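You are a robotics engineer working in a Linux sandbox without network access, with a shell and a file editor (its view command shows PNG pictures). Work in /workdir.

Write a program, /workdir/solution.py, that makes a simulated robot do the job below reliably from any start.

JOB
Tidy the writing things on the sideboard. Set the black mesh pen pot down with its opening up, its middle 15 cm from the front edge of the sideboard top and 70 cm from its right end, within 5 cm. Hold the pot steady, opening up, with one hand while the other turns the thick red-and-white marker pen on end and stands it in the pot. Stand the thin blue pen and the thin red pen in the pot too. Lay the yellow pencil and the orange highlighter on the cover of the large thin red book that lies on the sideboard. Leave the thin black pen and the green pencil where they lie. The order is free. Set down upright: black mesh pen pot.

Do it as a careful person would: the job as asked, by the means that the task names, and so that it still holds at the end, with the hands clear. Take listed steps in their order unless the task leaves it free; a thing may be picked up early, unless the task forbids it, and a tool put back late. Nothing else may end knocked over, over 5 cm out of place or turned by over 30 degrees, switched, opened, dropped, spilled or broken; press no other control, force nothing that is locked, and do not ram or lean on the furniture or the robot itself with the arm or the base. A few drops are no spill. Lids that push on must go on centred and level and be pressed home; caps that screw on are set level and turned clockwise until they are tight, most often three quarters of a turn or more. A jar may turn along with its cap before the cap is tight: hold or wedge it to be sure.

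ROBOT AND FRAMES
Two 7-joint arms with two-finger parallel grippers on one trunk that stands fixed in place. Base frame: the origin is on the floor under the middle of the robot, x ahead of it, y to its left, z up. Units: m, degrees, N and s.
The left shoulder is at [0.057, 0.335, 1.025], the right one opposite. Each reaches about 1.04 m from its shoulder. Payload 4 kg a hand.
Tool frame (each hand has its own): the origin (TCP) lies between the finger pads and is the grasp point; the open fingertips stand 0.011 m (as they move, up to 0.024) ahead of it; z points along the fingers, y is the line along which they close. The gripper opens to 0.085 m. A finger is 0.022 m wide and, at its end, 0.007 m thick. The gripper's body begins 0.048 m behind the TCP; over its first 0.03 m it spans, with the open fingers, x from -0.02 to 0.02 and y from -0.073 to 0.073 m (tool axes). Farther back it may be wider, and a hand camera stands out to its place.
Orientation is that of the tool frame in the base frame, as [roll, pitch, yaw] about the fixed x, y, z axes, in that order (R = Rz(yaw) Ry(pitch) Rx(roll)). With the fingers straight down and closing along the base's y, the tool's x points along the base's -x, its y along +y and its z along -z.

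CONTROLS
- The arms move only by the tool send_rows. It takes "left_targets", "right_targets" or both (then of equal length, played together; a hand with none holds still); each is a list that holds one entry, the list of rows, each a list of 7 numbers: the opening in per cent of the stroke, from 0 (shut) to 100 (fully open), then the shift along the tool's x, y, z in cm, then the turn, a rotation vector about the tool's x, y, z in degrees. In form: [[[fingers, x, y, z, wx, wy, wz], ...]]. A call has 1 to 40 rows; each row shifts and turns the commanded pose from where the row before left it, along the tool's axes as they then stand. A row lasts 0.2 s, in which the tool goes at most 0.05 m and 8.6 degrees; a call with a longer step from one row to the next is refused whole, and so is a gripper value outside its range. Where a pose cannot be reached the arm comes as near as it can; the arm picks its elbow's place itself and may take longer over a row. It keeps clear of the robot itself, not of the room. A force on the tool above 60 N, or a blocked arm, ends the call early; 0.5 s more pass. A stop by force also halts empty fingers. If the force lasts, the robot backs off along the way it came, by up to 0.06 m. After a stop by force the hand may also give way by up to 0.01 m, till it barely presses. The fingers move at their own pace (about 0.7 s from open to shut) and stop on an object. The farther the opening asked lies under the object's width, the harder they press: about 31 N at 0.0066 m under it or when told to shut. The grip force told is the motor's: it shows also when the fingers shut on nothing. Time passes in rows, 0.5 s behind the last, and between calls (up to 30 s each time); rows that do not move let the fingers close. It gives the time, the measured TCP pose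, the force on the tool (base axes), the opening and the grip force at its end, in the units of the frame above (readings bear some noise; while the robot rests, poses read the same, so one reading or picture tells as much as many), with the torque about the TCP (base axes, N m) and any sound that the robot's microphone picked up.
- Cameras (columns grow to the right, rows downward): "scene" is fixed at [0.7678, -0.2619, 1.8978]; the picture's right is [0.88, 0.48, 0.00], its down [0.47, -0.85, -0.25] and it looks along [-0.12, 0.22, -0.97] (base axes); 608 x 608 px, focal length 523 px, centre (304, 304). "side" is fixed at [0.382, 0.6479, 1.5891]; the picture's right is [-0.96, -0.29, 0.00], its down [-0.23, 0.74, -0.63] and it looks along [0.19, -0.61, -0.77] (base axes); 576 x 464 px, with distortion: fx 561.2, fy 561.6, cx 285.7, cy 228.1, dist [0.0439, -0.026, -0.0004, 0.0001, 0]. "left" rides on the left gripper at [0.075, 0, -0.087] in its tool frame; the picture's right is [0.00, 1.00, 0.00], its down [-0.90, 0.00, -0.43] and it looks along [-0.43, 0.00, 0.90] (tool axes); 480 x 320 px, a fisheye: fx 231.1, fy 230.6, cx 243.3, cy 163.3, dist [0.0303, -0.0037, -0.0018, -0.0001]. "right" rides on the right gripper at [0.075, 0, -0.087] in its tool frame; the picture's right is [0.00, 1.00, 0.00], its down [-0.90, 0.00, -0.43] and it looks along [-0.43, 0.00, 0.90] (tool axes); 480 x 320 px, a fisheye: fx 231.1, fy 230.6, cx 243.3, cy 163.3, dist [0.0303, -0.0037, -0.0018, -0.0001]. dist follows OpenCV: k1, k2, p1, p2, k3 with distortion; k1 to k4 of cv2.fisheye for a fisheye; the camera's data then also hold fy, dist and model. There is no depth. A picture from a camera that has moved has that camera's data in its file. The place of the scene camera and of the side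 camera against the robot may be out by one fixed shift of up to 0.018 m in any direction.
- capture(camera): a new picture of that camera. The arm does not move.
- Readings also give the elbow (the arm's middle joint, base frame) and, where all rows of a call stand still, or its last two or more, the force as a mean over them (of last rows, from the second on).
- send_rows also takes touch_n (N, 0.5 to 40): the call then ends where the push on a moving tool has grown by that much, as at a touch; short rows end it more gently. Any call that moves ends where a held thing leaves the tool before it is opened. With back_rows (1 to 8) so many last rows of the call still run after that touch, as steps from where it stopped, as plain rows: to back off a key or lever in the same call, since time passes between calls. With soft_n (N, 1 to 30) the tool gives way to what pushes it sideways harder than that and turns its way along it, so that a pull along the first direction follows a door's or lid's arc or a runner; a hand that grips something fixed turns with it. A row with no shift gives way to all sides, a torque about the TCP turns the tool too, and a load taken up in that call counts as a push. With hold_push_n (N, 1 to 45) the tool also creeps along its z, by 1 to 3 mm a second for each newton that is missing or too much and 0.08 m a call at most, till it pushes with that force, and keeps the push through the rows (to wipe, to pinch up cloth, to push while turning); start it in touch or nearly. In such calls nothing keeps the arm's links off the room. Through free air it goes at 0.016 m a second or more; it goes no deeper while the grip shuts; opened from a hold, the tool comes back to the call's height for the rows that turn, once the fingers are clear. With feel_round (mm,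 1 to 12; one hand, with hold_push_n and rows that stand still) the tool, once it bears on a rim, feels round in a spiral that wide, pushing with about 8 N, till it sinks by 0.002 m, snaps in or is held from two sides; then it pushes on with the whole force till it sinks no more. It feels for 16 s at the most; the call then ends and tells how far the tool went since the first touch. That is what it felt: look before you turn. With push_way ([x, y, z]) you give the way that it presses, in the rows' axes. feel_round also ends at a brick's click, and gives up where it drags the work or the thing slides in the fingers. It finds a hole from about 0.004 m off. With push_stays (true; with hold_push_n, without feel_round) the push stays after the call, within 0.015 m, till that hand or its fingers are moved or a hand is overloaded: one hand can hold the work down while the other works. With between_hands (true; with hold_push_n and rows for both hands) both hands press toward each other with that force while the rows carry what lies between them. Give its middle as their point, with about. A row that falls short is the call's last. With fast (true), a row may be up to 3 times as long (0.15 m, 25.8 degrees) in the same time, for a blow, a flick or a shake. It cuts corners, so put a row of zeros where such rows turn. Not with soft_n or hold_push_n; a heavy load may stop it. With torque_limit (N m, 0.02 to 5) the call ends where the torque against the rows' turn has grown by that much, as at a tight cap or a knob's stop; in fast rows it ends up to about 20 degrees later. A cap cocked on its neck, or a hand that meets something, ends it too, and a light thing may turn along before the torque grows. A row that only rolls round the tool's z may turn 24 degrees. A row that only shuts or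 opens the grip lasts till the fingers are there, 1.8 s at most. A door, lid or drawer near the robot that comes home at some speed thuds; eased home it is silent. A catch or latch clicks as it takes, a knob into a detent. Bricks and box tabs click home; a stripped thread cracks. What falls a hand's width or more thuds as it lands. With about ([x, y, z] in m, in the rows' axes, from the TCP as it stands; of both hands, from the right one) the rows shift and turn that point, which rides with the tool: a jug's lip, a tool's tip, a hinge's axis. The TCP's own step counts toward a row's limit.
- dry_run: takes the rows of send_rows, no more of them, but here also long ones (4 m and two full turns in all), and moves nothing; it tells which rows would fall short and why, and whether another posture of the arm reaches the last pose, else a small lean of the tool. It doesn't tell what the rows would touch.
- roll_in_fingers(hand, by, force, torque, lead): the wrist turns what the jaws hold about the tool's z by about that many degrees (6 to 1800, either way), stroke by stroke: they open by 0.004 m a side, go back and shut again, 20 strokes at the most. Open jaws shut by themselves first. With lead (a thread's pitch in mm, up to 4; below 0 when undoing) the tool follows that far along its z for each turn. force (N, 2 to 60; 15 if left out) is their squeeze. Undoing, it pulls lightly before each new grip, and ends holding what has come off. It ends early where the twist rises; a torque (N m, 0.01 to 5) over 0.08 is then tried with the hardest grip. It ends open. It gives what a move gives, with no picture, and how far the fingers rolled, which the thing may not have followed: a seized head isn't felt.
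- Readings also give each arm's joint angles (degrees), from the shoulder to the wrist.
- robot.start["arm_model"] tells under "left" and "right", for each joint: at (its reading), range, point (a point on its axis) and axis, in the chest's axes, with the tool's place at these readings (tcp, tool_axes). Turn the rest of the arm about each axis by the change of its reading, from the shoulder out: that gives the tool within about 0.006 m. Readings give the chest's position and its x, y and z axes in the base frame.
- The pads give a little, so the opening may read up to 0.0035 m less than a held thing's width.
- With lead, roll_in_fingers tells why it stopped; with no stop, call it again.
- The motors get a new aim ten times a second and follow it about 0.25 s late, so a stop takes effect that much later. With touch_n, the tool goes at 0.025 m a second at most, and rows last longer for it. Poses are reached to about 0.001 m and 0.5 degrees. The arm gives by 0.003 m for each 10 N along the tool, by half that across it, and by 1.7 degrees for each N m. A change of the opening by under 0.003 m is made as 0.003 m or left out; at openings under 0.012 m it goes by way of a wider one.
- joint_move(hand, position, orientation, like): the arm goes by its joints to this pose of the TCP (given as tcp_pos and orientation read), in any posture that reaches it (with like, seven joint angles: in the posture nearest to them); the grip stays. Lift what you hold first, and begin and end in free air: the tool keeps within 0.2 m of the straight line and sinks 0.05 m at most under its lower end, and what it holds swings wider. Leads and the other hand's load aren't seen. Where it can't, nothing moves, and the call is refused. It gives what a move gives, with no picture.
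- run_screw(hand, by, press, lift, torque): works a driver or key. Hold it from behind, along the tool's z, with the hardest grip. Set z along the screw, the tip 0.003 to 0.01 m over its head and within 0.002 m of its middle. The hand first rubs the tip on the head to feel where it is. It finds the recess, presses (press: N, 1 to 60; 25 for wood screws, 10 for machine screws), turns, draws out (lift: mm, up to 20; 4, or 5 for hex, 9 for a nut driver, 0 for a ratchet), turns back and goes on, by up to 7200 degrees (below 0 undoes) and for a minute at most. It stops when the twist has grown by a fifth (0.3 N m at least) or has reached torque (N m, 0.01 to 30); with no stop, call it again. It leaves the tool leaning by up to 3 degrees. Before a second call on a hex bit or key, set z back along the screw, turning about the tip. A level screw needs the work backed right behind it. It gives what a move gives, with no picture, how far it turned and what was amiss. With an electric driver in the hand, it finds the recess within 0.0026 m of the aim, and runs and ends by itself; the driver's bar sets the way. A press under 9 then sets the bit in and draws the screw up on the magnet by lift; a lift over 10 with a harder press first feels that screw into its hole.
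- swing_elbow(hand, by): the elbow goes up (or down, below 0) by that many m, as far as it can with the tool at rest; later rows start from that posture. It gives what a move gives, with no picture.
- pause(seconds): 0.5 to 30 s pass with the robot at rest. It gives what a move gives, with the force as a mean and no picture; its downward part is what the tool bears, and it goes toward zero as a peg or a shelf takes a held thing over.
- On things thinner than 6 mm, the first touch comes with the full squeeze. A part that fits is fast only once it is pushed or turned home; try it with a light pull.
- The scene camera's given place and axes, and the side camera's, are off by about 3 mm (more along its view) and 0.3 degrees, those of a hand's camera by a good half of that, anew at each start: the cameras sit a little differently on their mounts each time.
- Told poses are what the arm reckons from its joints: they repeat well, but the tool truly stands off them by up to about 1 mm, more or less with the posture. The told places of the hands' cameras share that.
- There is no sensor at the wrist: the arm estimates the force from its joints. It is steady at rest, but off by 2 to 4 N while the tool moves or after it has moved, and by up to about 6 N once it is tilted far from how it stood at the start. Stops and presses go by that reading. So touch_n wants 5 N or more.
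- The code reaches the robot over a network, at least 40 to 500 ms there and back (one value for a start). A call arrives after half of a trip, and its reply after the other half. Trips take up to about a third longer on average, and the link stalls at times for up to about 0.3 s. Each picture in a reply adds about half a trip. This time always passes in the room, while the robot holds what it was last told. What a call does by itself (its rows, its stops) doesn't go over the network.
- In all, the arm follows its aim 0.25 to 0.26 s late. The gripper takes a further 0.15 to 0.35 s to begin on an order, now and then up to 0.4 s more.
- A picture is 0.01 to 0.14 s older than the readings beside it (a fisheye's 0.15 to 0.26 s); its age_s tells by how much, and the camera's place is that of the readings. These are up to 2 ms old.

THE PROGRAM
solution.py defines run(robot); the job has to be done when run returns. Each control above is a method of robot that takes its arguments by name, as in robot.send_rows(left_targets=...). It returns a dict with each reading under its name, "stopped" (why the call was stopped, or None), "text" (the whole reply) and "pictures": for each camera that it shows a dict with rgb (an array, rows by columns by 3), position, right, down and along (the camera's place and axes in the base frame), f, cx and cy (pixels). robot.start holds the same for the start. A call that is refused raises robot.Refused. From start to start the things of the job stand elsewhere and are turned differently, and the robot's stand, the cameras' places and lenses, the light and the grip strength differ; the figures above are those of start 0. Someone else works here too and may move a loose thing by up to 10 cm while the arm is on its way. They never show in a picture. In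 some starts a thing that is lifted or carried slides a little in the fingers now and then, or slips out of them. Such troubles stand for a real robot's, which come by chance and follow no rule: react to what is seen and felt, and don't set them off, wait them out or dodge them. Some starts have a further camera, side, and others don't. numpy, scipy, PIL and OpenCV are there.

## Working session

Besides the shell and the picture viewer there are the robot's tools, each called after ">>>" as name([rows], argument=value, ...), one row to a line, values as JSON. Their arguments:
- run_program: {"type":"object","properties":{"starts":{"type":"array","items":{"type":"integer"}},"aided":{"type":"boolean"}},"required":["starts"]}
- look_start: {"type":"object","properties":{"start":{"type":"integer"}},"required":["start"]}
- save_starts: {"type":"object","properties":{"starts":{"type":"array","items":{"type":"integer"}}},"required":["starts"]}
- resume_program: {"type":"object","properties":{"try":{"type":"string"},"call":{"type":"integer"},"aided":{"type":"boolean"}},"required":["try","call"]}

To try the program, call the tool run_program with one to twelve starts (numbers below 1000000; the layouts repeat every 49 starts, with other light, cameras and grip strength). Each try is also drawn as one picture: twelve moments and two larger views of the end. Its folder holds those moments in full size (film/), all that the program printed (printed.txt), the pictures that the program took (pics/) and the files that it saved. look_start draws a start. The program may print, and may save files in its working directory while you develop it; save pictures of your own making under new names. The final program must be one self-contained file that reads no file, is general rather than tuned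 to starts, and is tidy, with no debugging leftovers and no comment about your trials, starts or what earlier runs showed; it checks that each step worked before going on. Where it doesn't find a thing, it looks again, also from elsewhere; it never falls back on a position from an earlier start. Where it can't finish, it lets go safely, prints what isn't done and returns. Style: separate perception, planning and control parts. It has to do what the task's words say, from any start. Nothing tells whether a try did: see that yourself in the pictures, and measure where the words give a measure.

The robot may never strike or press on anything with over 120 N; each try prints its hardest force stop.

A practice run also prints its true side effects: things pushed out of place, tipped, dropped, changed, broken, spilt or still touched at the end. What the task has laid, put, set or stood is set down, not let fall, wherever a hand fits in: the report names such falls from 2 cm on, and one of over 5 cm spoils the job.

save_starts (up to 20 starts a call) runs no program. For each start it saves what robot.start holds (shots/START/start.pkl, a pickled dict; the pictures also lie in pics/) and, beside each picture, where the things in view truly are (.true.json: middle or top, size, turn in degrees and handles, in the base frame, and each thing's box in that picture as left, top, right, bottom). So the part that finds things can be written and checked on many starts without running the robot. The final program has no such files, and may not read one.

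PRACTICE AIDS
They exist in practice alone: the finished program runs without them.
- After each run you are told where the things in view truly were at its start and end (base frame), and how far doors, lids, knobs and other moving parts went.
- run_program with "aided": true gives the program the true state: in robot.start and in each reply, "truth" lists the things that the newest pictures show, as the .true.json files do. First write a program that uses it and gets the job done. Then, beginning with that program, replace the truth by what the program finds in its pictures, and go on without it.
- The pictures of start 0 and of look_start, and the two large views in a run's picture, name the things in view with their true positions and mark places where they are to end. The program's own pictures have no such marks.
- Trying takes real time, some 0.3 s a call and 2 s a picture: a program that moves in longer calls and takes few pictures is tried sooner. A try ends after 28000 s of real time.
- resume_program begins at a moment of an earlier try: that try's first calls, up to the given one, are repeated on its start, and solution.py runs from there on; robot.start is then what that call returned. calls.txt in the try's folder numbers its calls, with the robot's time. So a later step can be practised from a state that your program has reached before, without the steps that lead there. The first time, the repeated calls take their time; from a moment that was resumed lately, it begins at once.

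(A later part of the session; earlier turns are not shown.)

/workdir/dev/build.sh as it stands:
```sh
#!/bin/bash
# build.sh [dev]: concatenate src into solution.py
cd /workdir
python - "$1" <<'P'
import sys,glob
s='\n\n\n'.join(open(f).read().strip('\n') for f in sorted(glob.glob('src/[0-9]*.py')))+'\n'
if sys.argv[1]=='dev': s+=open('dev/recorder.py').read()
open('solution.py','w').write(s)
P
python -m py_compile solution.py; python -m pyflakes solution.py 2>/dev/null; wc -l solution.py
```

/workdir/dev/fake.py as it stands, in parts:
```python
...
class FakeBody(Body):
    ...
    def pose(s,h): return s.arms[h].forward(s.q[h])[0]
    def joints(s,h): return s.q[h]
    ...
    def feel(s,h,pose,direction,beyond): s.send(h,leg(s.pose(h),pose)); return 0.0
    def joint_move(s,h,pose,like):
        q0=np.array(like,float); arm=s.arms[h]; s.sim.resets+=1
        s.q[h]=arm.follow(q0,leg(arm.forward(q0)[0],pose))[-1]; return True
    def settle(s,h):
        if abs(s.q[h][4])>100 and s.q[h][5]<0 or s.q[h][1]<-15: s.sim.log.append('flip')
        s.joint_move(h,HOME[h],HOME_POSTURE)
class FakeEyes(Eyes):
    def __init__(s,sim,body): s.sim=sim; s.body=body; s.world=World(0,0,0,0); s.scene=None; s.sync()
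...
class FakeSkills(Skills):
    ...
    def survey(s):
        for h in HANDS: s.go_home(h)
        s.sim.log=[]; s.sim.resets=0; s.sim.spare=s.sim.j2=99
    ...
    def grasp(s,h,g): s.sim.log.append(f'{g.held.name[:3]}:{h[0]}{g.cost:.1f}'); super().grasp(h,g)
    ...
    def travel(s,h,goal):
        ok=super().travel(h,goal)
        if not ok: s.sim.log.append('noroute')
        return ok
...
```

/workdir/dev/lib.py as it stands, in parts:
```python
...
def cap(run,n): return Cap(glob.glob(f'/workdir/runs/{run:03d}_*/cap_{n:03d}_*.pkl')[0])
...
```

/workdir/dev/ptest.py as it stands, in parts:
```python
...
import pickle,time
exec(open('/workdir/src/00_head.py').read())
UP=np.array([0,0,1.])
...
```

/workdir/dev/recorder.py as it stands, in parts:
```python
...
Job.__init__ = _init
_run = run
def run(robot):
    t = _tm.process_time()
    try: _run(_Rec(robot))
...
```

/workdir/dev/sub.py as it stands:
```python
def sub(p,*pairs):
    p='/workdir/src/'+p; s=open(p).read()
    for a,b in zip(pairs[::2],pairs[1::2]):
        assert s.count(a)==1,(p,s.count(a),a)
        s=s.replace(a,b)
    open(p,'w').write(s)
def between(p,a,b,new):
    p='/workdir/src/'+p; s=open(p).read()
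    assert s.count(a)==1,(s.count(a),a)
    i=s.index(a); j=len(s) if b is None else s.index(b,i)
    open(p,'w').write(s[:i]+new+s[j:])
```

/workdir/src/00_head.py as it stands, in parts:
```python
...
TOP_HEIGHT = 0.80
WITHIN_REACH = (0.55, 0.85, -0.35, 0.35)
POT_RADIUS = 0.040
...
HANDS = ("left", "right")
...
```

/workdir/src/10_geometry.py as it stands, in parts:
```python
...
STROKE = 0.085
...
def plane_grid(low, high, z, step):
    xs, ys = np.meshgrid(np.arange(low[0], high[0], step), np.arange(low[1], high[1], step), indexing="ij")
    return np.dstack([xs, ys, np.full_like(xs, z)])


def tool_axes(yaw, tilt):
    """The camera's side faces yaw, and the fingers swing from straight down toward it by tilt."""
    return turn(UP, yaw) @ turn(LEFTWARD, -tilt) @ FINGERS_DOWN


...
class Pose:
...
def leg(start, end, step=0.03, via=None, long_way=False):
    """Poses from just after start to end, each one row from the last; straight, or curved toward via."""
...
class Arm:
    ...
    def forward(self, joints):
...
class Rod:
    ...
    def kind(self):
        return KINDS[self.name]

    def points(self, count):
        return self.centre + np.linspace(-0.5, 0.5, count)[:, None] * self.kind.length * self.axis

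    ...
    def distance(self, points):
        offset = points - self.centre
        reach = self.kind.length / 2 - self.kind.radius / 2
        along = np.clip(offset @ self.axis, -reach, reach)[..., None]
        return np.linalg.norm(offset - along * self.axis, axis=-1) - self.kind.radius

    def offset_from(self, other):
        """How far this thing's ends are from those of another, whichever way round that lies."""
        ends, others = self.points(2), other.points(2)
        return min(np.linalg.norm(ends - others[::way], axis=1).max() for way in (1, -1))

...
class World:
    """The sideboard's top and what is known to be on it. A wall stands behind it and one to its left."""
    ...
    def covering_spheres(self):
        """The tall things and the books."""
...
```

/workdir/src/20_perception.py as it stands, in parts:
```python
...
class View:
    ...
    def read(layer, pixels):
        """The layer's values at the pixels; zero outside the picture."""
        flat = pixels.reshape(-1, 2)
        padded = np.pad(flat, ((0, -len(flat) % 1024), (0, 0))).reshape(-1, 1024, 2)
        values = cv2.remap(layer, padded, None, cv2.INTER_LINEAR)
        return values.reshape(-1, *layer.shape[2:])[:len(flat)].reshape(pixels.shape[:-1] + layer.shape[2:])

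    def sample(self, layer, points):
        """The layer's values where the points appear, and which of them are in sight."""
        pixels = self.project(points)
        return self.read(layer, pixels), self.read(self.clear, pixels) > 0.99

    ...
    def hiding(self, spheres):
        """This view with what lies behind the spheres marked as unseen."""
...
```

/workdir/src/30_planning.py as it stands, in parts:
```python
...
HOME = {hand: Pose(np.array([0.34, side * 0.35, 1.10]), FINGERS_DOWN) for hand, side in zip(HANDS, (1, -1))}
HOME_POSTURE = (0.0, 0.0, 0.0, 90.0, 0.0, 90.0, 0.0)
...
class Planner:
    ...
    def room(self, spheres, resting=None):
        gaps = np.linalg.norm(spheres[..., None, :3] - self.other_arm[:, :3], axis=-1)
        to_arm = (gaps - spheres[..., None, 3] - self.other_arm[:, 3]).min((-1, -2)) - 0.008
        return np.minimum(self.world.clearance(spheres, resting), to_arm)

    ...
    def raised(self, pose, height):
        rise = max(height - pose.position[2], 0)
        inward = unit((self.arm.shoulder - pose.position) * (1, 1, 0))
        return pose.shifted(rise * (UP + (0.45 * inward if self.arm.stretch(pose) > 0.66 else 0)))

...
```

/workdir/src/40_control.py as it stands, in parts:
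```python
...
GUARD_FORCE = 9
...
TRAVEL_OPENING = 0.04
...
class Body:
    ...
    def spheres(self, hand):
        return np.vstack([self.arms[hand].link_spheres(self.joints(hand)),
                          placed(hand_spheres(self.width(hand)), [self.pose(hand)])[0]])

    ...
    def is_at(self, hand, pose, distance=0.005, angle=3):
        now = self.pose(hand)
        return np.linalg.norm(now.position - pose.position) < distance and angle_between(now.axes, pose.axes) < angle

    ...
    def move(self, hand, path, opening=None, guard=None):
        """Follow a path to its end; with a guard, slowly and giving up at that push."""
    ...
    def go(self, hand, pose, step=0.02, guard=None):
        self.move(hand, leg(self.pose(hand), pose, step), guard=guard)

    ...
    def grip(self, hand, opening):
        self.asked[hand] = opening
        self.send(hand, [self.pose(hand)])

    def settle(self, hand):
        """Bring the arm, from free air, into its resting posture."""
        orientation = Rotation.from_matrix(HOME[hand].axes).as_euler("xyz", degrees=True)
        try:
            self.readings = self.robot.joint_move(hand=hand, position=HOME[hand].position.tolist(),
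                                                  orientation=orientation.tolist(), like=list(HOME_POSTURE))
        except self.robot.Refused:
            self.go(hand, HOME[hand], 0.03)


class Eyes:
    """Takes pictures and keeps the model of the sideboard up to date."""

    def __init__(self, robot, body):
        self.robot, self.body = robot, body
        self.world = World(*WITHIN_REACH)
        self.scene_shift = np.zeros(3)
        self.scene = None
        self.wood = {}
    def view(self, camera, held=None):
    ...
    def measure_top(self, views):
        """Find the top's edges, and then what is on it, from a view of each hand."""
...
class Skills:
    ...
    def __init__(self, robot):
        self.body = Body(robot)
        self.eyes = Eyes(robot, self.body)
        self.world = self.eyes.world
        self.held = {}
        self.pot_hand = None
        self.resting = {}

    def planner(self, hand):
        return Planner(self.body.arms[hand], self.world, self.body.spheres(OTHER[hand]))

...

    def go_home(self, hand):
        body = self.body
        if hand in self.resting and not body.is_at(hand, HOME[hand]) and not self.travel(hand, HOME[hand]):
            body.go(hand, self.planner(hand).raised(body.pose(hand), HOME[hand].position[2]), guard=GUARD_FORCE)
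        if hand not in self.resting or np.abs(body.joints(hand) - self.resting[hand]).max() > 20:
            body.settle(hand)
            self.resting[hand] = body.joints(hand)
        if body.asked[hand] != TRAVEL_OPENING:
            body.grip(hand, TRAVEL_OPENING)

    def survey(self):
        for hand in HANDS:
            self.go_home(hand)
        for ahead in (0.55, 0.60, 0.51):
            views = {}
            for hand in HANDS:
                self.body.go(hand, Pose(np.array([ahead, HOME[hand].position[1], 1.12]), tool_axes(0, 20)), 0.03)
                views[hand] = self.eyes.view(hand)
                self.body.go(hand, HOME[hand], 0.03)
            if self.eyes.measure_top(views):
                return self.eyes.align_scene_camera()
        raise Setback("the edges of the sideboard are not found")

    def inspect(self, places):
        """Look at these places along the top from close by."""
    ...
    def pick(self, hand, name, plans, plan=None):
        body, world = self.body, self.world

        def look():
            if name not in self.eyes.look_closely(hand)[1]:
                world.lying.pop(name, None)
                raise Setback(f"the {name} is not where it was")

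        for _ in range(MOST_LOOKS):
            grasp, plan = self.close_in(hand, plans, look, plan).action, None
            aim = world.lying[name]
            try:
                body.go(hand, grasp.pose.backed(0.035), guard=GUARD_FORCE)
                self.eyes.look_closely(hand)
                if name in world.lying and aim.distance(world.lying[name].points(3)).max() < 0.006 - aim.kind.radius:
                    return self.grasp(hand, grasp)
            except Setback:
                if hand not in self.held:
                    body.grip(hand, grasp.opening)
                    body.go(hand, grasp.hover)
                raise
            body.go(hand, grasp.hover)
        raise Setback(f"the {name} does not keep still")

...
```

```bash
cd /workdir; python - <<'E'
exec(open('/workdir/dev/sub.py').read())
between('40_control.py','    def settle(self, hand):','class Eyes:','''    def swing(self, hand, pose, posture):
        """Go by the joints to a pose, in the posture nearest to the one given; tells whether that was possible."""
        orientation = Rotation.from_matrix(pose.axes).as_euler("xyz", degrees=True)
        try:
            self.readings = self.robot.joint_move(hand=hand, position=pose.position.tolist(),
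                                                  orientation=orientation.tolist(), like=list(map(float, posture)))
        except self.robot.Refused:
            return False
        return self.is_at(hand, pose)


''')
between('40_control.py','    def go_home(self, hand):','    def survey(self):','''    def go_home(self, hand):
        body = self.body
        if not body.is_at(hand, HOME[hand]) and not self.travel(hand, HOME[hand]):
            body.go(hand, self.planner(hand).raised(body.pose(hand), HOME[hand].position[2]), guard=GUARD_FORCE)
            self.travel(hand, HOME[hand])
        if np.abs(body.joints(hand) - self.resting[hand]).max() > 20 or not body.is_at(hand, HOME[hand]):
            self.settle(hand)
        if body.asked[hand] != TRAVEL_OPENING:
            body.grip(hand, TRAVEL_OPENING)

    def settle(self, hand):
        """Bring the arm from free air into its resting posture, in stages if it has to turn over on the way."""
        body, arm = self.body, self.body.arms[hand]
        if not body.swing(hand, HOME[hand], HOME_POSTURE):
            postures = np.linspace(body.joints(hand), HOME_POSTURE, 16)
            if self.planner(hand).room(np.array([arm.spheres(q, STROKE) for q in postures])).min() > 0.03:
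                for posture in postures[3::3]:
                    body.swing(hand, arm.forward(posture)[0], posture)
            if not body.swing(hand, HOME[hand], HOME_POSTURE):
                self.travel(hand, HOME[hand])
                return
        self.resting[hand] = body.joints(hand)

''')
sub('40_control.py','''        for hand in HANDS:
            self.go_home(hand)
        for ahead in''','''        for hand in HANDS:
            self.settle(hand)
        for ahead in''','''                self.body.go(hand, Pose(np.array([ahead, HOME[hand].position[1], 1.12]), tool_axes(0, 20)), 0.03)
''','''                lookout = Pose(np.array([ahead, HOME[hand].position[1], 1.12]), tool_axes(0, 20))
                self.body.move(hand, leg(self.body.pose(hand), lookout), TRAVEL_OPENING)
''','''        self.resting = {}
''','''        self.resting = {hand: np.array(HOME_POSTURE) for hand in HANDS}
''','''                if name in world.lying and aim.distance(world.lying[name].points(3)).max() < 0.006 - aim.kind.radius:
                    return self.grasp(hand, grasp)
''','''                if name in world.lying and world.lying[name].offset_from(aim) < 0.007:
                    return self.grasp(hand, grasp)
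''')
sub('00_head.py','WITHIN_REACH = (0.55, 0.85, -0.35, 0.35)','WITHIN_REACH = (0.55, 0.85, -0.45, 0.45)')
s=open('dev/fake.py').read()
s=s.replace('''    def joint_move(s,h,pose,like):
''','''    def swing(s,h,pose,like):
        if abs(s.q[h][4])>100 and s.q[h][5]<0 or s.q[h][1]<-15: s.sim.log.append('flip')
''').replace('''    def settle(s,h):
        if abs(s.q[h][4])>100 and s.q[h][5]<0 or s.q[h][1]<-15: s.sim.log.append('flip')
        s.joint_move(h,HOME[h],HOME_POSTURE)
''','').replace("for h in HANDS: s.go_home(h)","for h in HANDS: s.settle(h)")
open('dev/fake.py','w').write(s)
s=open('dev/recorder.py').read()
s=s.replace("_run = run\n","_run = run\nMOST_STEPS = 13\n")
open('dev/recorder.py','w').write(s)
E
cat > /tmp/a.py <<'E'
exec(open('/workdir/dev/lib.py').read())
a,b=cap(7,6),cap(7,9); e=a.eyes; b.eyes.world=e.world=World(*WITHIN_REACH)
print(e.measure_top({'left':a.view(),'right':b.view()})); w=e.world; print(w.front,w.back,w.right,w.left,w.pot,w.book,len(w.plant),w.plant.min(0),w.plant.max(0))
for r in w.lying.values(): print(r)
E
export OMP_NUM_THREADS=1; python /tmp/a.py; python dev/fake.py 0; dev/build.sh dev
```

```text
False
0.4773 0.8993 -0.6318 0.8517 None Book(centre=array([ 0.679, -0.352,  0.822]), axis=array([-0.071,  0.997,  0.   ])) 60 [0.637 0.53 ] [0.817 0.71 ]
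 0  21s sp7 j2 -7 wall17 rs3 yel:r0.0 m45 hig:r2.8 m49 pot:l-60 mar:r0.0 blu:l0.0 red:l0.0
1896 solution.py
```

```bash
cd /workdir; cat > /tmp/a.py <<'E'
exec(open('/workdir/dev/lib.py').read())
a,b=cap(7,6),cap(7,9); e=a.eyes; b.eyes.world=e.world=World(*WITHIN_REACH)
va=a.view(); e.measure_top({'left':va,'right':b.view()}); w=e.world
v=va.hiding(w.covering_spheres())
g=plane_grid((w.front-0.1,0.35),(w.back+0.05,0.95),0.8,0.001)[::-1,::-1]
im,seen=v.sample(v.rgb,g); im=im[...,::-1].copy(); im[~seen]=im[~seen]*0.7+np.array([0,70,0]); cv2.imwrite('/workdir/dev/m0.png',im)
g=plane_grid((w.front+0.02,0.68),(w.back-0.02,0.85),0.8,0.004); t,seen=v.sample(v.tone,g)
for j in range(0,g.shape[1],2): print('%.3f'%g[0,j,1],seen[:,j].sum(),np.median(t[seen[:,j],j],0))
E
python /tmp/a.py 2>/dev/null
```

```text
0.680 26 [-0.155  0.029 -0.   ]
0.688 26 [-0.159  0.027 -0.   ]
0.696 26 [-0.143  0.029  0.001]
0.704 26 [-0.137  0.027  0.003]
0.712 26 [-0.132  0.022  0.002]
0.720 27 [-0.135  0.024  0.004]
0.728 28 [-0.129  0.022  0.001]
0.736 28 [-0.132  0.021  0.003]
0.744 27 [-0.129  0.022  0.002]
0.752 27 [-0.132  0.024  0.005]
0.760 27 [-0.123  0.001 -0.043]
0.768 27 [-0.175 -0.08  -0.141]
0.776 27 [-0.17  -0.111 -0.179]
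0.784 26 [-0.147 -0.112 -0.183]
0.792 27 [-0.153 -0.113 -0.177]
0.800 27 [-0.151 -0.112 -0.179]
0.808 27 [-0.124 -0.115 -0.176]
0.816 28 [-0.074 -0.116 -0.178]
0.824 29 [ 0.003 -0.124 -0.18 ]
0.832 29 [ 0.069 -0.134 -0.187]
0.840 30 [ 0.115 -0.139 -0.198]
0.848 31 [ 0.143 -0.143 -0.209]
```

View /workdir/dev/m0.png

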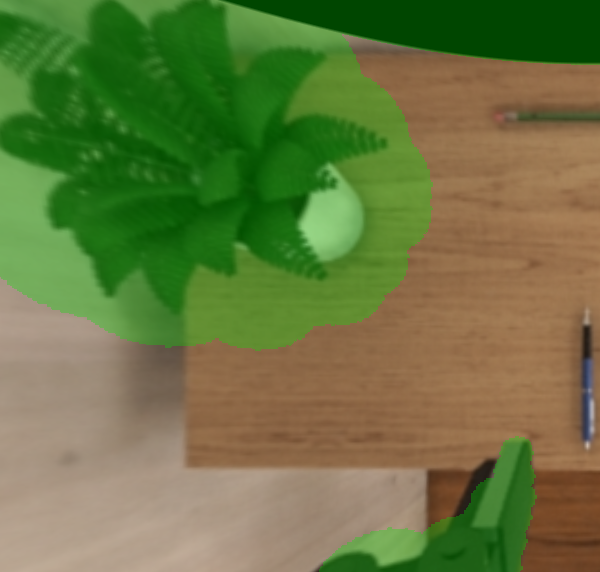

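```bash
cd /workdir; python - <<'E'
exec(open('/workdir/dev/sub.py').read())
between('20_perception.py','    change = np.nan_to_num(np.linalg.norm((profile[4:]','def camera_shift','''    profile *= (0.5, 1.5, 1.0)
    for i in range(8, len(profile) - 8):
        wood, beyond = profile[i - 8], profile[i:i + 20][enough[i:i + 20]]
        if np.linalg.norm(wood) < 0.2 and np.linalg.norm(profile[i] - wood) > 0.15 and \\
                np.median(np.linalg.norm(beyond - wood, axis=1)) > 0.15:
            slope = np.nan_to_num(np.linalg.norm(profile[i - 4:i + 8] - profile[i - 6:i + 6], axis=1))
            return inside + (i - 5 + slope.argmax()) * step * outward
    return None


''')
E
cat > /tmp/a.py <<'E'
exec(open('/workdir/dev/lib.py').read())
a,b=cap(7,6),cap(7,9); e=a.eyes; b.eyes.world=e.world=World(*WITHIN_REACH)
print(e.measure_top({'left':a.view(),'right':b.view()})); w=e.world; print(w.front,w.back,w.right,w.left,w.pot,w.book,len(w.plant),w.plant.min(0),w.plant.max(0))
for r in w.lying.values(): print(r)
E
export OMP_NUM_THREADS=1; python /tmp/a.py; dev/build.sh dev
```

```text
True
0.4783 0.8973 -0.6318 0.7637 [0.72  0.191 0.8  ] Book(centre=array([ 0.678, -0.352,  0.822]), axis=array([-0.071,  0.997,  0.   ])) 60 [0.638 0.53 ] [0.818 0.71 ]
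Rod(name='marker', centre=array([ 0.597, -0.041,  0.808]), axis=array([-0.794, -0.608,  0.   ]))
Rod(name='blue pen', centre=array([0.569, 0.362, 0.805]), axis=array([1.   , 0.004, 0.   ]))
Rod(name='red pen', centre=array([0.585, 0.269, 0.805]), axis=array([-0.048, -0.999,  0.   ]))
Rod(name='black pen', centre=array([0.453, 0.478, 0.805]), axis=array([-0.867,  0.498,  0.   ]))
Rod(name='yellow pencil', centre=array([ 0.498, -0.148,  0.804]), axis=array([ 0.186, -0.982,  0.   ]))
Rod(name='green pencil', centre=array([0.83 , 0.364, 0.804]), axis=array([ 0.003, -1.   ,  0.   ]))
Rod(name='highlighter', centre=array([0.808, 0.   , 0.808]), axis=array([ 0.031, -1.   ,  0.   ]))
1895 solution.py
```

>>> run_program(starts=[0,1], aided=true)

```text
start 0: the program ran to its end; ended at 484 s after 221 calls; force stops 0; side effects: none; picture: runs/008_start0/film.png
truly, at the start (base frame, m): pen pot middle [0.72, 0.192, 0.849], turned -90.0 degrees; sideboard top top [0.688, 0.07, 0.8], turned -90.0 degrees; marker pen middle [0.595, -0.038, 0.809], turned -142.0 degrees; pen middle [0.57, 0.362, 0.805], turned 0.0 degrees; pen middle [0.583, 0.27, 0.805], turned -93.0 degrees; pencil middle [0.496, -0.138, 0.804], turned -79.0 degrees; paperback middle [0.68, -0.35, 0.817], turned -63.0 degrees; highlighter middle [0.807, 0.0, 0.808], turned -88.0 degrees
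truly, at the end (base frame, m): pen pot middle [0.628, 0.071, 0.849], turned -105.0 degrees; sideboard top top [0.688, 0.07, 0.8], turned -90.0 degrees; marker pen middle [0.614, 0.055, 0.871], turned -148.0 degrees; pen middle [0.634, 0.063, 0.863], turned -101.0 degrees; pen middle [0.637, 0.079, 0.863], turned 155.0 degrees; pencil middle [0.648, -0.353, 0.826], turned -80.0 degrees; paperback middle [0.68, -0.35, 0.817], turned -66.0 degrees; highlighter middle [0.707, -0.324, 0.83], turned -88.0 degrees; paperback middle [0.68, -0.35, 0.806], turned -141.0 degrees
truly, parts that move: top sideboard drawer slides from 0 (shut) to 308 (open) mm: 0 at the start, 0 to 0 on the way, 0 at the end
Setback: stopped in row 5 (right hand): the held thing left the tool; the commanded pose is now the measured one
Setback: the left hand has no way to go on
Setback: stopped in row 5 (left hand): the held thing left the tool; the commanded pose is now the measured one
Not done: stand the marker in the pot
cpu 60 calls 221 goal [0.628 0.071] depth 0.424 len 1.395

start 1: the program ran to its end; ended at 43 s after 20 calls; force stops 0; side effects: none; picture: runs/008_start1/film.png
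truly, at the start (base frame, m): pen pot middle [0.684, 0.19, 0.849], turned 152.0 degrees; sideboard top top [0.638, 0.07, 0.8], turned -90.0 degrees; marker pen middle [0.53, -0.04, 0.809], turned 0.0 degrees; pen middle [0.511, 0.313, 0.805], turned -178.0 degrees; pen middle [0.55, 0.28, 0.805], turned 0.0 degrees; pencil middle [0.65, -0.092, 0.804], turned 92.0 degrees; paperback middle [0.63, -0.35, 0.817], turned -63.0 degrees; highlighter middle [0.741, -0.099, 0.808], turned 66.0 degrees
truly, at the end (base frame, m): pen pot middle [0.684, 0.19, 0.849], turned 152.0 degrees; sideboard top top [0.638, 0.07, 0.8], turned -90.0 degrees; marker pen middle [0.53, -0.04, 0.809], turned 0.0 degrees; pen middle [0.511, 0.313, 0.805], turned -178.0 degrees; pen middle [0.55, 0.28, 0.805], turned 0.0 degrees; pencil middle [0.65, -0.092, 0.804], turned 92.0 degrees; paperback middle [0.63, -0.35, 0.817], turned -63.0 degrees; highlighter middle [0.741, -0.099, 0.808], turned 66.0 degrees; paperback middle [0.63, -0.35, 0.806], turned 76.0 degrees
Giving up: the edges of the sideboard are not found
Not done: lay the yellow pencil on the book; lay the highlighter on the book; stand the marker in the pot; stand the blue pen in the pot; stand the red pen in the pot; set the pot in its place
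cpu 0 calls 20 goal [0.579 0.25 ] depth 0.421 len 0.900
```

```bash
cd /workdir; cat > dev/log.sh <<'E'
#!/bin/bash
# log.sh run from to : compact log
f=$(ls -d /workdir/runs/$(printf %03d ${1%%_*})_start${1#*_})/log.txt
grep -v "find_pot q-\?0.[012]\|q0.00\|find_lying \(black\|green\)" $f | awk -F'[][ ]+' -v a=${2:-0} -v b=${3:-9999} '$2>=a && $2<=b' | sed -e 's/^\[ *\([0-9]*\) *[0-9.]*\]/\1/' -e 's/stopped in row \([0-9]*\) ([a-z]* hand): the force on the tool changed.*/TOUCH\1/' -e 's/  */ /g' -e 's/find_lying \([a-z ]*\) \(q[0-9.]* seen[0-9.]*\) [a-z ]*/L \1 \2 /' | cut -c1-170
E
chmod +x dev/log.sh; dev/log.sh 8_0 36 | grep -v "L .*q0.[0-2]" | awk '{ if ($2=="capture") sc=($3=="scene"); if (!(sc && $2=="L")) print }' | grep -v "^[0-9]* [lr] [0-9]* [9\[].*\] $" | head -230; dev/log.sh 8_1 | grep edge
```

```text
37 capture right
37 L marker q0.65 seen0.7 [ 0.593 -0.032 0.808] b-145 d0 err[-2 6 -1] Tyaw-142 Ttilt0
37 L highlighter q0.89 seen1.0 [0.807 0.001 0.808] b-89 d0 err[0 1 0] Tyaw-88 Ttilt0
41 capture right
41 L marker q0.47 seen0.4 [ 0.59 -0.021 0.808] b-157 d0 err[-5 17 -1] Tyaw-142 Ttilt0
41 L highlighter q0.87 seen1.0 [ 0.807 -0.001 0.808] b-88 d0 err[ 0 -1 0] Tyaw-88 Ttilt0
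41 > grasp right cost 2.8 open 0.033 held [-0. -0. 0.026] [ 0.891 0. -0.454] roll -15
43 r 7 5 [ 0.802 -0.009 0.83 ] w 0.0327 F [-0.2, 2.3, -0.4] q [ 13 70 -8 35 -19 57 -92] TOUCH7
43 feel short -1.6
46 > lay right 
48 r 15 [ 0.767 -0.118 0.87 ] w 0.0 F [-0.6, -0.6, -2.7] q [ 2 58 -11 55 -20 53 -81] stopped in row 5 (right hand): the held thing left the tool; the commanded pose is no
48 < SETBACK lay stopped in row 5 (right hand): the held thing left the tool; the commanded pose is now the measured one
48 < SETBACK lay_on_book stopped in row 5 (right hand): the held thing left the tool; the commanded pose is now the measured one
48 > put_down right 
51 capture scene
51 find_pot q0.75 [0.721 0.191 0.8 ] err[ 1 -1 0] Tyaw-90 Ttilt0
51 > lay_on_book highlighter 4.2 
52 > pick right highlighter 
54 capture right
54 L marker q0.99 seen1.0 [ 0.594 -0.032 0.808] b-143 d0 err[-1 6 -1] Tyaw-142 Ttilt0
54 L highlighter q0.85 seen1.0 [ 0.793 -0.062 0.808] b-88 d0 err[2 0 0] Tyaw-88 Ttilt0
58 capture right
58 L marker q0.86 seen0.9 [ 0.595 -0.034 0.808] b-140 d0 err[ 0 4 -1] Tyaw-142 Ttilt0
58 L highlighter q0.79 seen1.0 [ 0.791 -0.064 0.808] b-90 d0 err[ 0 -2 0] Tyaw-88 Ttilt0
58 > grasp right cost 2.1 open 0.033 held [ 0. -0. 0.021] [ 0.891 0. -0.454] roll -5
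60 r 7 5 [ 0.793 -0.072 0.827] w 0.0327 F [-2.6, 1.1, 0.0] q [ 8 77 -9 17 -18 78 -94] TOUCH7
60 feel short 0.0
63 > lay right 
66 capture right
66 L yellow pencil q0.88 seen1.0 [ 0.648 -0.354 0.826] b-81 d0 err[ 0 -1 0] Tyaw-80 Ttilt18
66 find_held q0.74 moved 10 highlighter [ 0.708 -0.342 0.849] b-87 d-2 err[ 0 -9 0] Tyaw-88 Ttilt3 prior err[-1 0 0] Tyaw-88 Ttilt3
69 r 11 5 [ 0.706 -0.333 0.85 ] w 0.0159 F [-0.9, 1.5, 1.3] q [-16 57 -10 56 -19 69 -68] TOUCH9
69 feel short 0.5
72 capture right
72 find_book [ 0.682 -0.35 0.822] b94 err[2 0 5] Tyaw-66 Ttilt90
72 find_pot q0.34 [0.724 0.187 0.8 ] err[ 4 -5 0] Tyaw-90 Ttilt0
72 L yellow pencil q0.93 seen1.0 [ 0.649 -0.358 0.826] b99 d0 err[ 1 -5 0] Tyaw-80 Ttilt18
72 L highlighter q0.90 seen1.0 [ 0.709 -0.324 0.831] b-87 d0 err[2 0 1] Tyaw-88 Ttilt0
75 capture scene
75 find_book [ 0.679 -0.355 0.822] b94 err[-1 -5 5] Tyaw-66 Ttilt90
75 find_pot q0.76 [0.721 0.192 0.8 ] err[1 0 0] Tyaw-90 Ttilt0
75 > stand_marker marker 4.2 
76 > hold_pot left 
78 capture left
78 find_book [ 0.669 -0.349 0.822] b94 err[-11 1 5] Tyaw-66 Ttilt90
78 find_pot q0.99 [0.72 0.193 0.8 ] err[0 1 0] Tyaw-90 Ttilt0
78 L blue pen q0.31 seen0.3 [0.567 0.182 0.805] b138 d0 err[-16 -88 0] Tyaw-93 Ttilt0
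78 < SETBACK hold_pot the left hand has no way to go on
78 < SETBACK stand_marker the left hand has no way to go on
81 capture scene
81 find_book [ 0.679 -0.355 0.822] b94 err[-1 -5 5] Tyaw-66 Ttilt90
81 find_pot q0.75 [0.721 0.191 0.8 ] err[ 1 -1 0] Tyaw-90 Ttilt0
81 > stand_marker marker 4.2 
82 > hold_pot left 
84 capture left
84 find_book [ 0.672 -0.351 0.822] b94 err[-8 -1 5] Tyaw-66 Ttilt90
84 find_pot q0.96 [0.72 0.193 0.8 ] err[0 1 0] Tyaw-90 Ttilt0
90 l 8 5 [0.626 0.074 0.872] w 0.0772 F [2.4, 0.3, 1.3] q [ -10 54 -16 111 -112 52 171] TOUCH7
90 feel short 0.5
91 capture left
91 find_book [ 0.613 -0.354 0.822] b93 err[-67 -4 5] Tyaw-66 Ttilt90
91 find_pot q0.69 [0.627 0.072 0.8 ] err[-2 2 0] Tyaw-105 Ttilt1
91 L marker q0.37 seen0.3 [ 0.615 -0.011 0.808] b49 d0 err[20 27 -1] Tyaw-142 Ttilt0
92 > pick right marker 
94 capture right
94 find_book [ 0.677 -0.349 0.822] b93 err[-3 1 5] Tyaw-66 Ttilt90
94 L marker q0.92 seen1.0 [ 0.599 -0.039 0.808] b-143 d0 err[ 4 -1 -1] Tyaw-142 Ttilt0
98 capture right
98 L marker q0.88 seen1.0 [ 0.599 -0.039 0.808] b-143 d0 err[ 4 -1 -1] Tyaw-142 Ttilt0
98 > grasp right cost 0.0 open 0.033 held [-0.047 0. 0.033] [ 0.951 0. -0.309] roll 0
100 r 7 5 [ 0.556 -0.072 0.825] w 0.0335 F [-2.2, 0.2, 0.4] q [ 27 38 3 101 -14 24 -156] TOUCH6
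100 feel short -0.1
103 > stand right 
107 capture right
107 find_pot q0.43 [0.627 0.069 0.8 ] err[-1 -2 0] Tyaw-105 Ttilt0
107 find_held q0.84 moved 1 marker [0.592 0.002 0.99 ] b60 d54 err[-1 -1 -1] Tyaw61 Ttilt54 prior err[-1 -1 -2] Tyaw61 Ttilt54
112 capture right
112 find_held q0.85 moved 2 marker [0.636 0.08 0.989] b62 d84 err[-1 0 0] Tyaw66 Ttilt84 prior err[-1 0 -2] Tyaw66 Ttilt84
114 > insert right 
116 r 13 5 [0.625 0.059 0.926] w 0.02 F [-1.1, 2.8, 0.7] q [-15 61 -56 105 22 -17 36] TOUCH9
116 feel short 1.5
117 capture right
117 find_held q0.86 moved 0 marker [0.631 0.069 0.873] b60 d84 err[0 0 1] Tyaw65 Ttilt84 prior err[0 0 1] Tyaw65 Ttilt84
120 capture right
120 find_pot q0.61 [0.628 0.07 0.8 ] err[ 0 -1 0] Tyaw-105 Ttilt0
120 find_standing q0.46 marker [0.617 0.051 0.87 ] b-132 d79 err[-1 -1 -2] Tyaw-131 Ttilt102
122 r joint_move [ 0.34 -0.35 1.1 ] w 0.0308 F [0.9, 0.9, 0.5] q [-12 -4 -7 100 0 84 5] 
123 > release_pot 
126 capture left
126 find_pot q0.94 [0.628 0.072 0.8 ] err[0 1 0] Tyaw-105 Ttilt0
129 capture scene
129 find_book [ 0.679 -0.355 0.822] b94 err[-1 -5 5] Tyaw-66 Ttilt90
129 find_pot q0.64 [0.627 0.07 0.8 ] err[-1 -1 0] Tyaw-105 Ttilt0
129 > stand_pen blue pen 4.2 
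130 > pick left blue pen 
132 capture left
132 L blue pen q0.89 seen1.0 [0.572 0.363 0.805] b1 d0 err[2 1 0] Tyaw0 Ttilt0
132 L red pen q0.87 seen1.0 [0.586 0.272 0.805] b-92 d0 err[3 2 0] Tyaw-93 Ttilt0
136 capture left
136 L blue pen q0.89 seen1.0 [0.573 0.364 0.805] b1 d0 err[3 2 0] Tyaw0 Ttilt0
136 L red pen q0.84 seen0.9 [0.586 0.271 0.805] b-93 d0 err[3 1 0] Tyaw-93 Ttilt0
136 > grasp left cost 0.0 open 0.026 held [-0.043 0. 0.036] [ 0.951 -0. -0.309] roll 0
138 l 7 5 [0.624 0.364 0.826] w 0.0265 F [0.8, 0.6, 0.6] q [-10 62 -20 50 16 88 -6] TOUCH7
138 feel short -0.1
141 l 5 [0.637 0.364 0.865] w 0.0 F [-0.2, 3.3, 1.3] q [ -9 62 -19 41 16 96 -4] stopped in row 5 (left hand): the held thing left the tool; the commanded pose is now the 
141 < SETBACK grasp stopped in row 5 (left hand): the held thing left the tool; the commanded pose is now the measured one
141 < SETBACK pick stopped in row 5 (left hand): the held thing left the tool; the commanded pose is now the measured one
141 < SETBACK stand_pen stopped in row 5 (left hand): the held thing left the tool; the commanded pose is now the measured one
141 > put_down left 
144 capture scene
144 find_pot q0.65 [0.627 0.07 0.8 ] err[-1 -1 0] Tyaw-105 Ttilt0
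144 > stand_pen blue pen 4.2 
145 > pick left blue pen 
147 capture left
147 L red pen q0.86 seen1.0 [0.586 0.272 0.805] b-92 d0 err[3 2 0] Tyaw-93 Ttilt0
147 L blue pen q0.86 seen1.0 [0.588 0.365 0.805] b2 d0 err[2 2 0] Tyaw1 Ttilt0
151 capture left
151 L red pen q0.79 seen0.9 [0.585 0.27 0.805] b-93 d0 err[2 0 0] Tyaw-93 Ttilt0
151 L blue pen q0.88 seen1.0 [0.588 0.364 0.805] b2 d0 err[2 1 0] Tyaw1 Ttilt0
151 > grasp left cost 0.0 open 0.026 held [-0.043 0. 0.036] [ 0.951 -0. -0.309] roll 0
153 l 7 5 [0.64 0.366 0.826] w 0.0259 F [0.7, 1.1, 2.8] q [ -9 65 -19 43 16 92 -6] TOUCH7
153 feel short 0.2
156 > stand left 
159 capture left
159 find_book [ 0.68 -0.351 0.822] b94 err[ 0 -1 5] Tyaw-66 Ttilt90
159 find_pot q0.50 [0.628 0.071 0.8 ] err[0 0 0] Tyaw-105 Ttilt0
159 find_held q0.90 moved 1 blue pen [0.588 0.119 0.993] b-36 d48 err[1 0 2] Tyaw-36 Ttilt48 prior err[1 0 2] Tyaw-36 Ttilt48
159 find_standing q0.57 marker [0.614 0.055 0.87 ] b-142 d77 err[-1 0 -1] Tyaw-146 Ttilt102
164 capture left
164 find_held q0.81 moved 1 blue pen [0.651 0.076 0.99 ] b-36 d84 err[0 1 3] Tyaw-41 Ttilt86 prior err[0 1 4] Tyaw-41 Ttilt86
166 > insert left 
168 l 13 5 [0.629 0.092 0.931] w 0.0089 F [1.3, 0.1, 0.1] q [-15 45 -38 125 12 -42 24] TOUCH7
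168 feel short 3.3
169 capture left
169 find_held q0.84 moved 1 blue pen [0.641 0.083 0.878] b-36 d84 err[-1 1 3] Tyaw-41 Ttilt85 prior err[0 1 3] Tyaw-41 Ttilt85
172 capture left
172 find_pot q0.65 [0.628 0.071 0.8 ] err[0 0 0] Tyaw-105 Ttilt0
172 find_standing q0.74 blue pen [0.631 0.064 0.863] b-100 d56 err[-1 0 0] Tyaw-101 Ttilt94
172 find_standing q0.43 marker [0.609 0.052 0.871] b142 d83 err[-5 -3 0] Tyaw-148 Ttilt102
174 l joint_move [0.34 0.35 1.1 ] w 0.024 F [0.0, 1.0, -0.2] q [ -9 -4 -4 101 0 84 5] 
176 capture scene
176 find_book [ 0.679 -0.355 0.822] b94 err[-1 -5 5] Tyaw-66 Ttilt90
176 find_pot q0.62 [0.627 0.07 0.8 ] err[-1 -1 0] Tyaw-105 Ttilt0
176 > stand_pen red pen 4.2 
177 > pick left red pen 
179 capture left
179 L red pen q0.71 seen1.0 [0.586 0.273 0.805] b-93 d0 err[3 3 0] Tyaw-93 Ttilt0
183 capture left
183 L red pen q0.58 seen1.0 [0.585 0.275 0.805] b-93 d0 err[2 5 0] Tyaw-93 Ttilt0
183 > grasp left cost 0.0 open 0.026 held [-0.043 0. 0.036] [-0.951 0. 0.309] roll 0
185 l 7 5 [0.588 0.323 0.826] w 0.0259 F [1.0, 0.7, 1.7] q [ -7 45 5 85 -26 57 -62] TOUCH7
185 feel short -0.3
188 > stand left 
191 capture left
191 find_book [ 0.679 -0.351 0.822] b94 err[-1 -1 5] Tyaw-66 Ttilt90
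191 find_pot q0.56 [0.628 0.072 0.8 ] err[0 1 0] Tyaw-105 Ttilt0
191 find_held q0.52 moved 1 red pen [0.542 0.139 0.986] b170 d-59 err[1 1 2] Tyaw173 Ttilt60 prior err[1 1 2] Tyaw173 Ttilt60
191 find_standing q0.45 marker [0.613 0.057 0.87 ] b-140 d77 err[-1 2 -1] Tyaw-148 Ttilt102
191 find_standing q0.55 blue pen [0.631 0.062 0.864] b-100 d58 err[-1 -2 1] Tyaw-101 Ttilt94
196 capture left
196 find_held q0.51 moved 2 red pen [0.63 0.079 0.991] b146 d-83 err[0 1 4] Tyaw160 Ttilt84 prior err[0 1 3] Tyaw160 Ttilt84
198 > insert left 
200 l 13 5 [0.609 0.095 0.93 ] w 0.0116 F [-0.6, 0.1, 1.8] q [-21 49 -47 129 5 -46 35] TOUCH9
200 feel short 3.3
201 capture left
201 find_pot q0.31 [0.628 0.073 0.8 ] err[0 2 0] Tyaw-105 Ttilt0
201 find_held q0.50 moved 4 red pen [0.62 0.087 0.879] b146 d-82 err[-1 2 4] Tyaw161 Ttilt84 prior err[1 1 3] Tyaw161 Ttilt84
204 capture left
204 find_pot q0.60 [0.628 0.072 0.8 ] err[0 1 0] Tyaw-105 Ttilt0
204 find_standing q0.75 red pen [0.621 0.086 0.866] b150 d61 err[-16 7 3] Tyaw155 Ttilt61
204 find_standing q0.40 marker [0.61 0.052 0.871] b148 d81 err[-4 -3 0] Tyaw-148 Ttilt102
204 find_standing q0.52 blue pen [0.636 0.1 0.874] b124 d81 err[-1 21 11] Tyaw155 Ttilt61
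207 capture scene
207 find_book [ 0.679 -0.355 0.822] b94 err[-1 -5 5] Tyaw-66 Ttilt90
207 find_pot q0.62 [0.627 0.07 0.8 ] err[-1 -1 0] Tyaw-105 Ttilt0
207 > shift_aside blue pen inf 
207 > shift_aside red pen inf 
207 > shift_aside marker inf 
207 > inspect 
209 capture left
209 find_pot q0.73 [0.629 0.072 0.8 ] err[1 1 0] Tyaw-105 Ttilt0
209 L marker q0.35 seen0.5 [ 0.889 -0.381 0.808] b-112 d0 err[ 275 -436 -62] Tyaw-148 Ttilt102
209 L red pen q0.35 seen0.2 [0.575 0.015 0.805] b-124 d0 err[-59 -48 -58] Tyaw-101 Ttilt90
209 find_standing q0.32 marker [0.608 0.058 0.87 ] b-76 d78 err[-6 3 -1] Tyaw-148 Ttilt102
209 find_standing q0.28 blue pen [0.632 0.054 0.869] b-86 d66 err[-2 -9 6] Tyaw-101 Ttilt90
209 find_standing q0.64 red pen [0.639 0.076 0.863] b161 d-57 err[ 2 -3 0] Tyaw155 Ttilt61
212 capture right
212 find_pot q0.32 [0.628 0.068 0.8 ] err[ 0 -3 0] Tyaw-105 Ttilt0
212 L marker q0.46 seen0.7 [ 0.897 -0.537 0.808] b93 d0 err[ 283 -592 -62] Tyaw-148 Ttilt102
212 L yellow pencil q0.92 seen1.0 [ 0.647 -0.358 0.826] b99 d0 err[-1 -5 0] Tyaw-80 Ttilt18
212 L highlighter q0.92 seen1.0 [ 0.706 -0.323 0.831] b-87 d0 err[-1 1 1] Tyaw-88 Ttilt0
214 capture scene
214 find_pot q0.63 [0.627 0.07 0.8 ] err[-1 -1 0] Tyaw-105 Ttilt0
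214 > stand_marker marker 4.2 
214 > shift_aside marker 4.2 
214 > stand_marker marker inf 
214 > shift_aside marker inf 
214 > shift_aside blue pen inf 
214 > shift_aside red pen inf 
214 > shift_aside marker inf 
214 > inspect 
216 capture left
216 find_pot q0.75 [0.628 0.072 0.8 ] err[0 1 0] Tyaw-105 Ttilt0
216 L marker q0.36 seen0.4 [ 0.891 -0.387 0.808] b-109 d0 err[ 277 -442 -62] Tyaw-148 Ttilt102
216 L red pen q0.38 seen0.2 [0.567 0.017 0.805] b-114 d0 err[-67 -46 -58] Tyaw-101 Ttilt90
216 L highlighter q0.30 seen0.8 [ 0.709 -0.326 0.831] b-85 d0 err[ 2 -2 1] Tyaw-88 Ttilt0
216 find_standing q0.27 blue pen [0.632 0.053 0.869] b-83 d67 err[ -2 -10 6] Tyaw-101 Ttilt90
216 find_standing q0.65 red pen [0.638 0.076 0.863] b161 d-57 err[ 1 -3 0] Tyaw155 Ttilt61
218 l joint_move [0.34 0.35 1.1 ] w 0.0405 F [1.0, -0.4, -1.2] q [-13 -4 -8 100 0 84 5] 
220 capture right
220 find_book [ 0.679 -0.351 0.822] b94 err[-1 -1 5] Tyaw-66 Ttilt90
220 find_pot q0.33 [0.628 0.069 0.8 ] err[ 0 -2 0] Tyaw-105 Ttilt0
220 L marker q0.47 seen0.7 [ 0.898 -0.547 0.808] b93 d0 err[ 284 -602 -62] Tyaw-148 Ttilt102
220 L yellow pencil q0.93 seen1.0 [ 0.647 -0.357 0.826] b-81 d0 err[-1 -4 0] Tyaw-80 Ttilt18
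220 L highlighter q0.92 seen1.0 [ 0.706 -0.323 0.831] b-87 d0 err[-1 1 1] Tyaw-88 Ttilt0
8 find_edge [-1. -0. -0.] [0.431 0.175 0.8 ]
8 find_edge [-1. -0. -0.] [ 0.432 -0.174 0.8 ]
8 find_edge [1. 0. 0.] [0.851 0.175 0.8 ]
8 find_edge [1. 0. 0.] [ 0.738 -0.174 0.8 ]
14 find_edge [-1. -0. -0.] [0.429 0.174 0.8 ]
14 find_edge [-1. -0. -0.] [ 0.433 -0.175 0.8 ]
14 find_edge [1. 0. 0.] [0.851 0.174 0.8 ]
14 find_edge [1. 0. 0.] [ 0.733 -0.175 0.8 ]
20 find_edge [-1. -0. -0.] [0.43 0.175 0.8 ]
20 find_edge [-1. -0. -0.] [ 0.428 -0.174 0.8 ]
20 find_edge [1. 0. 0.] [0.855 0.175 0.8 ]
20 find_edge [1. 0. 0.] [ 0.736 -0.174 0.8 ]
20 < SETBACK survey the edges of the sideboard are not found
```

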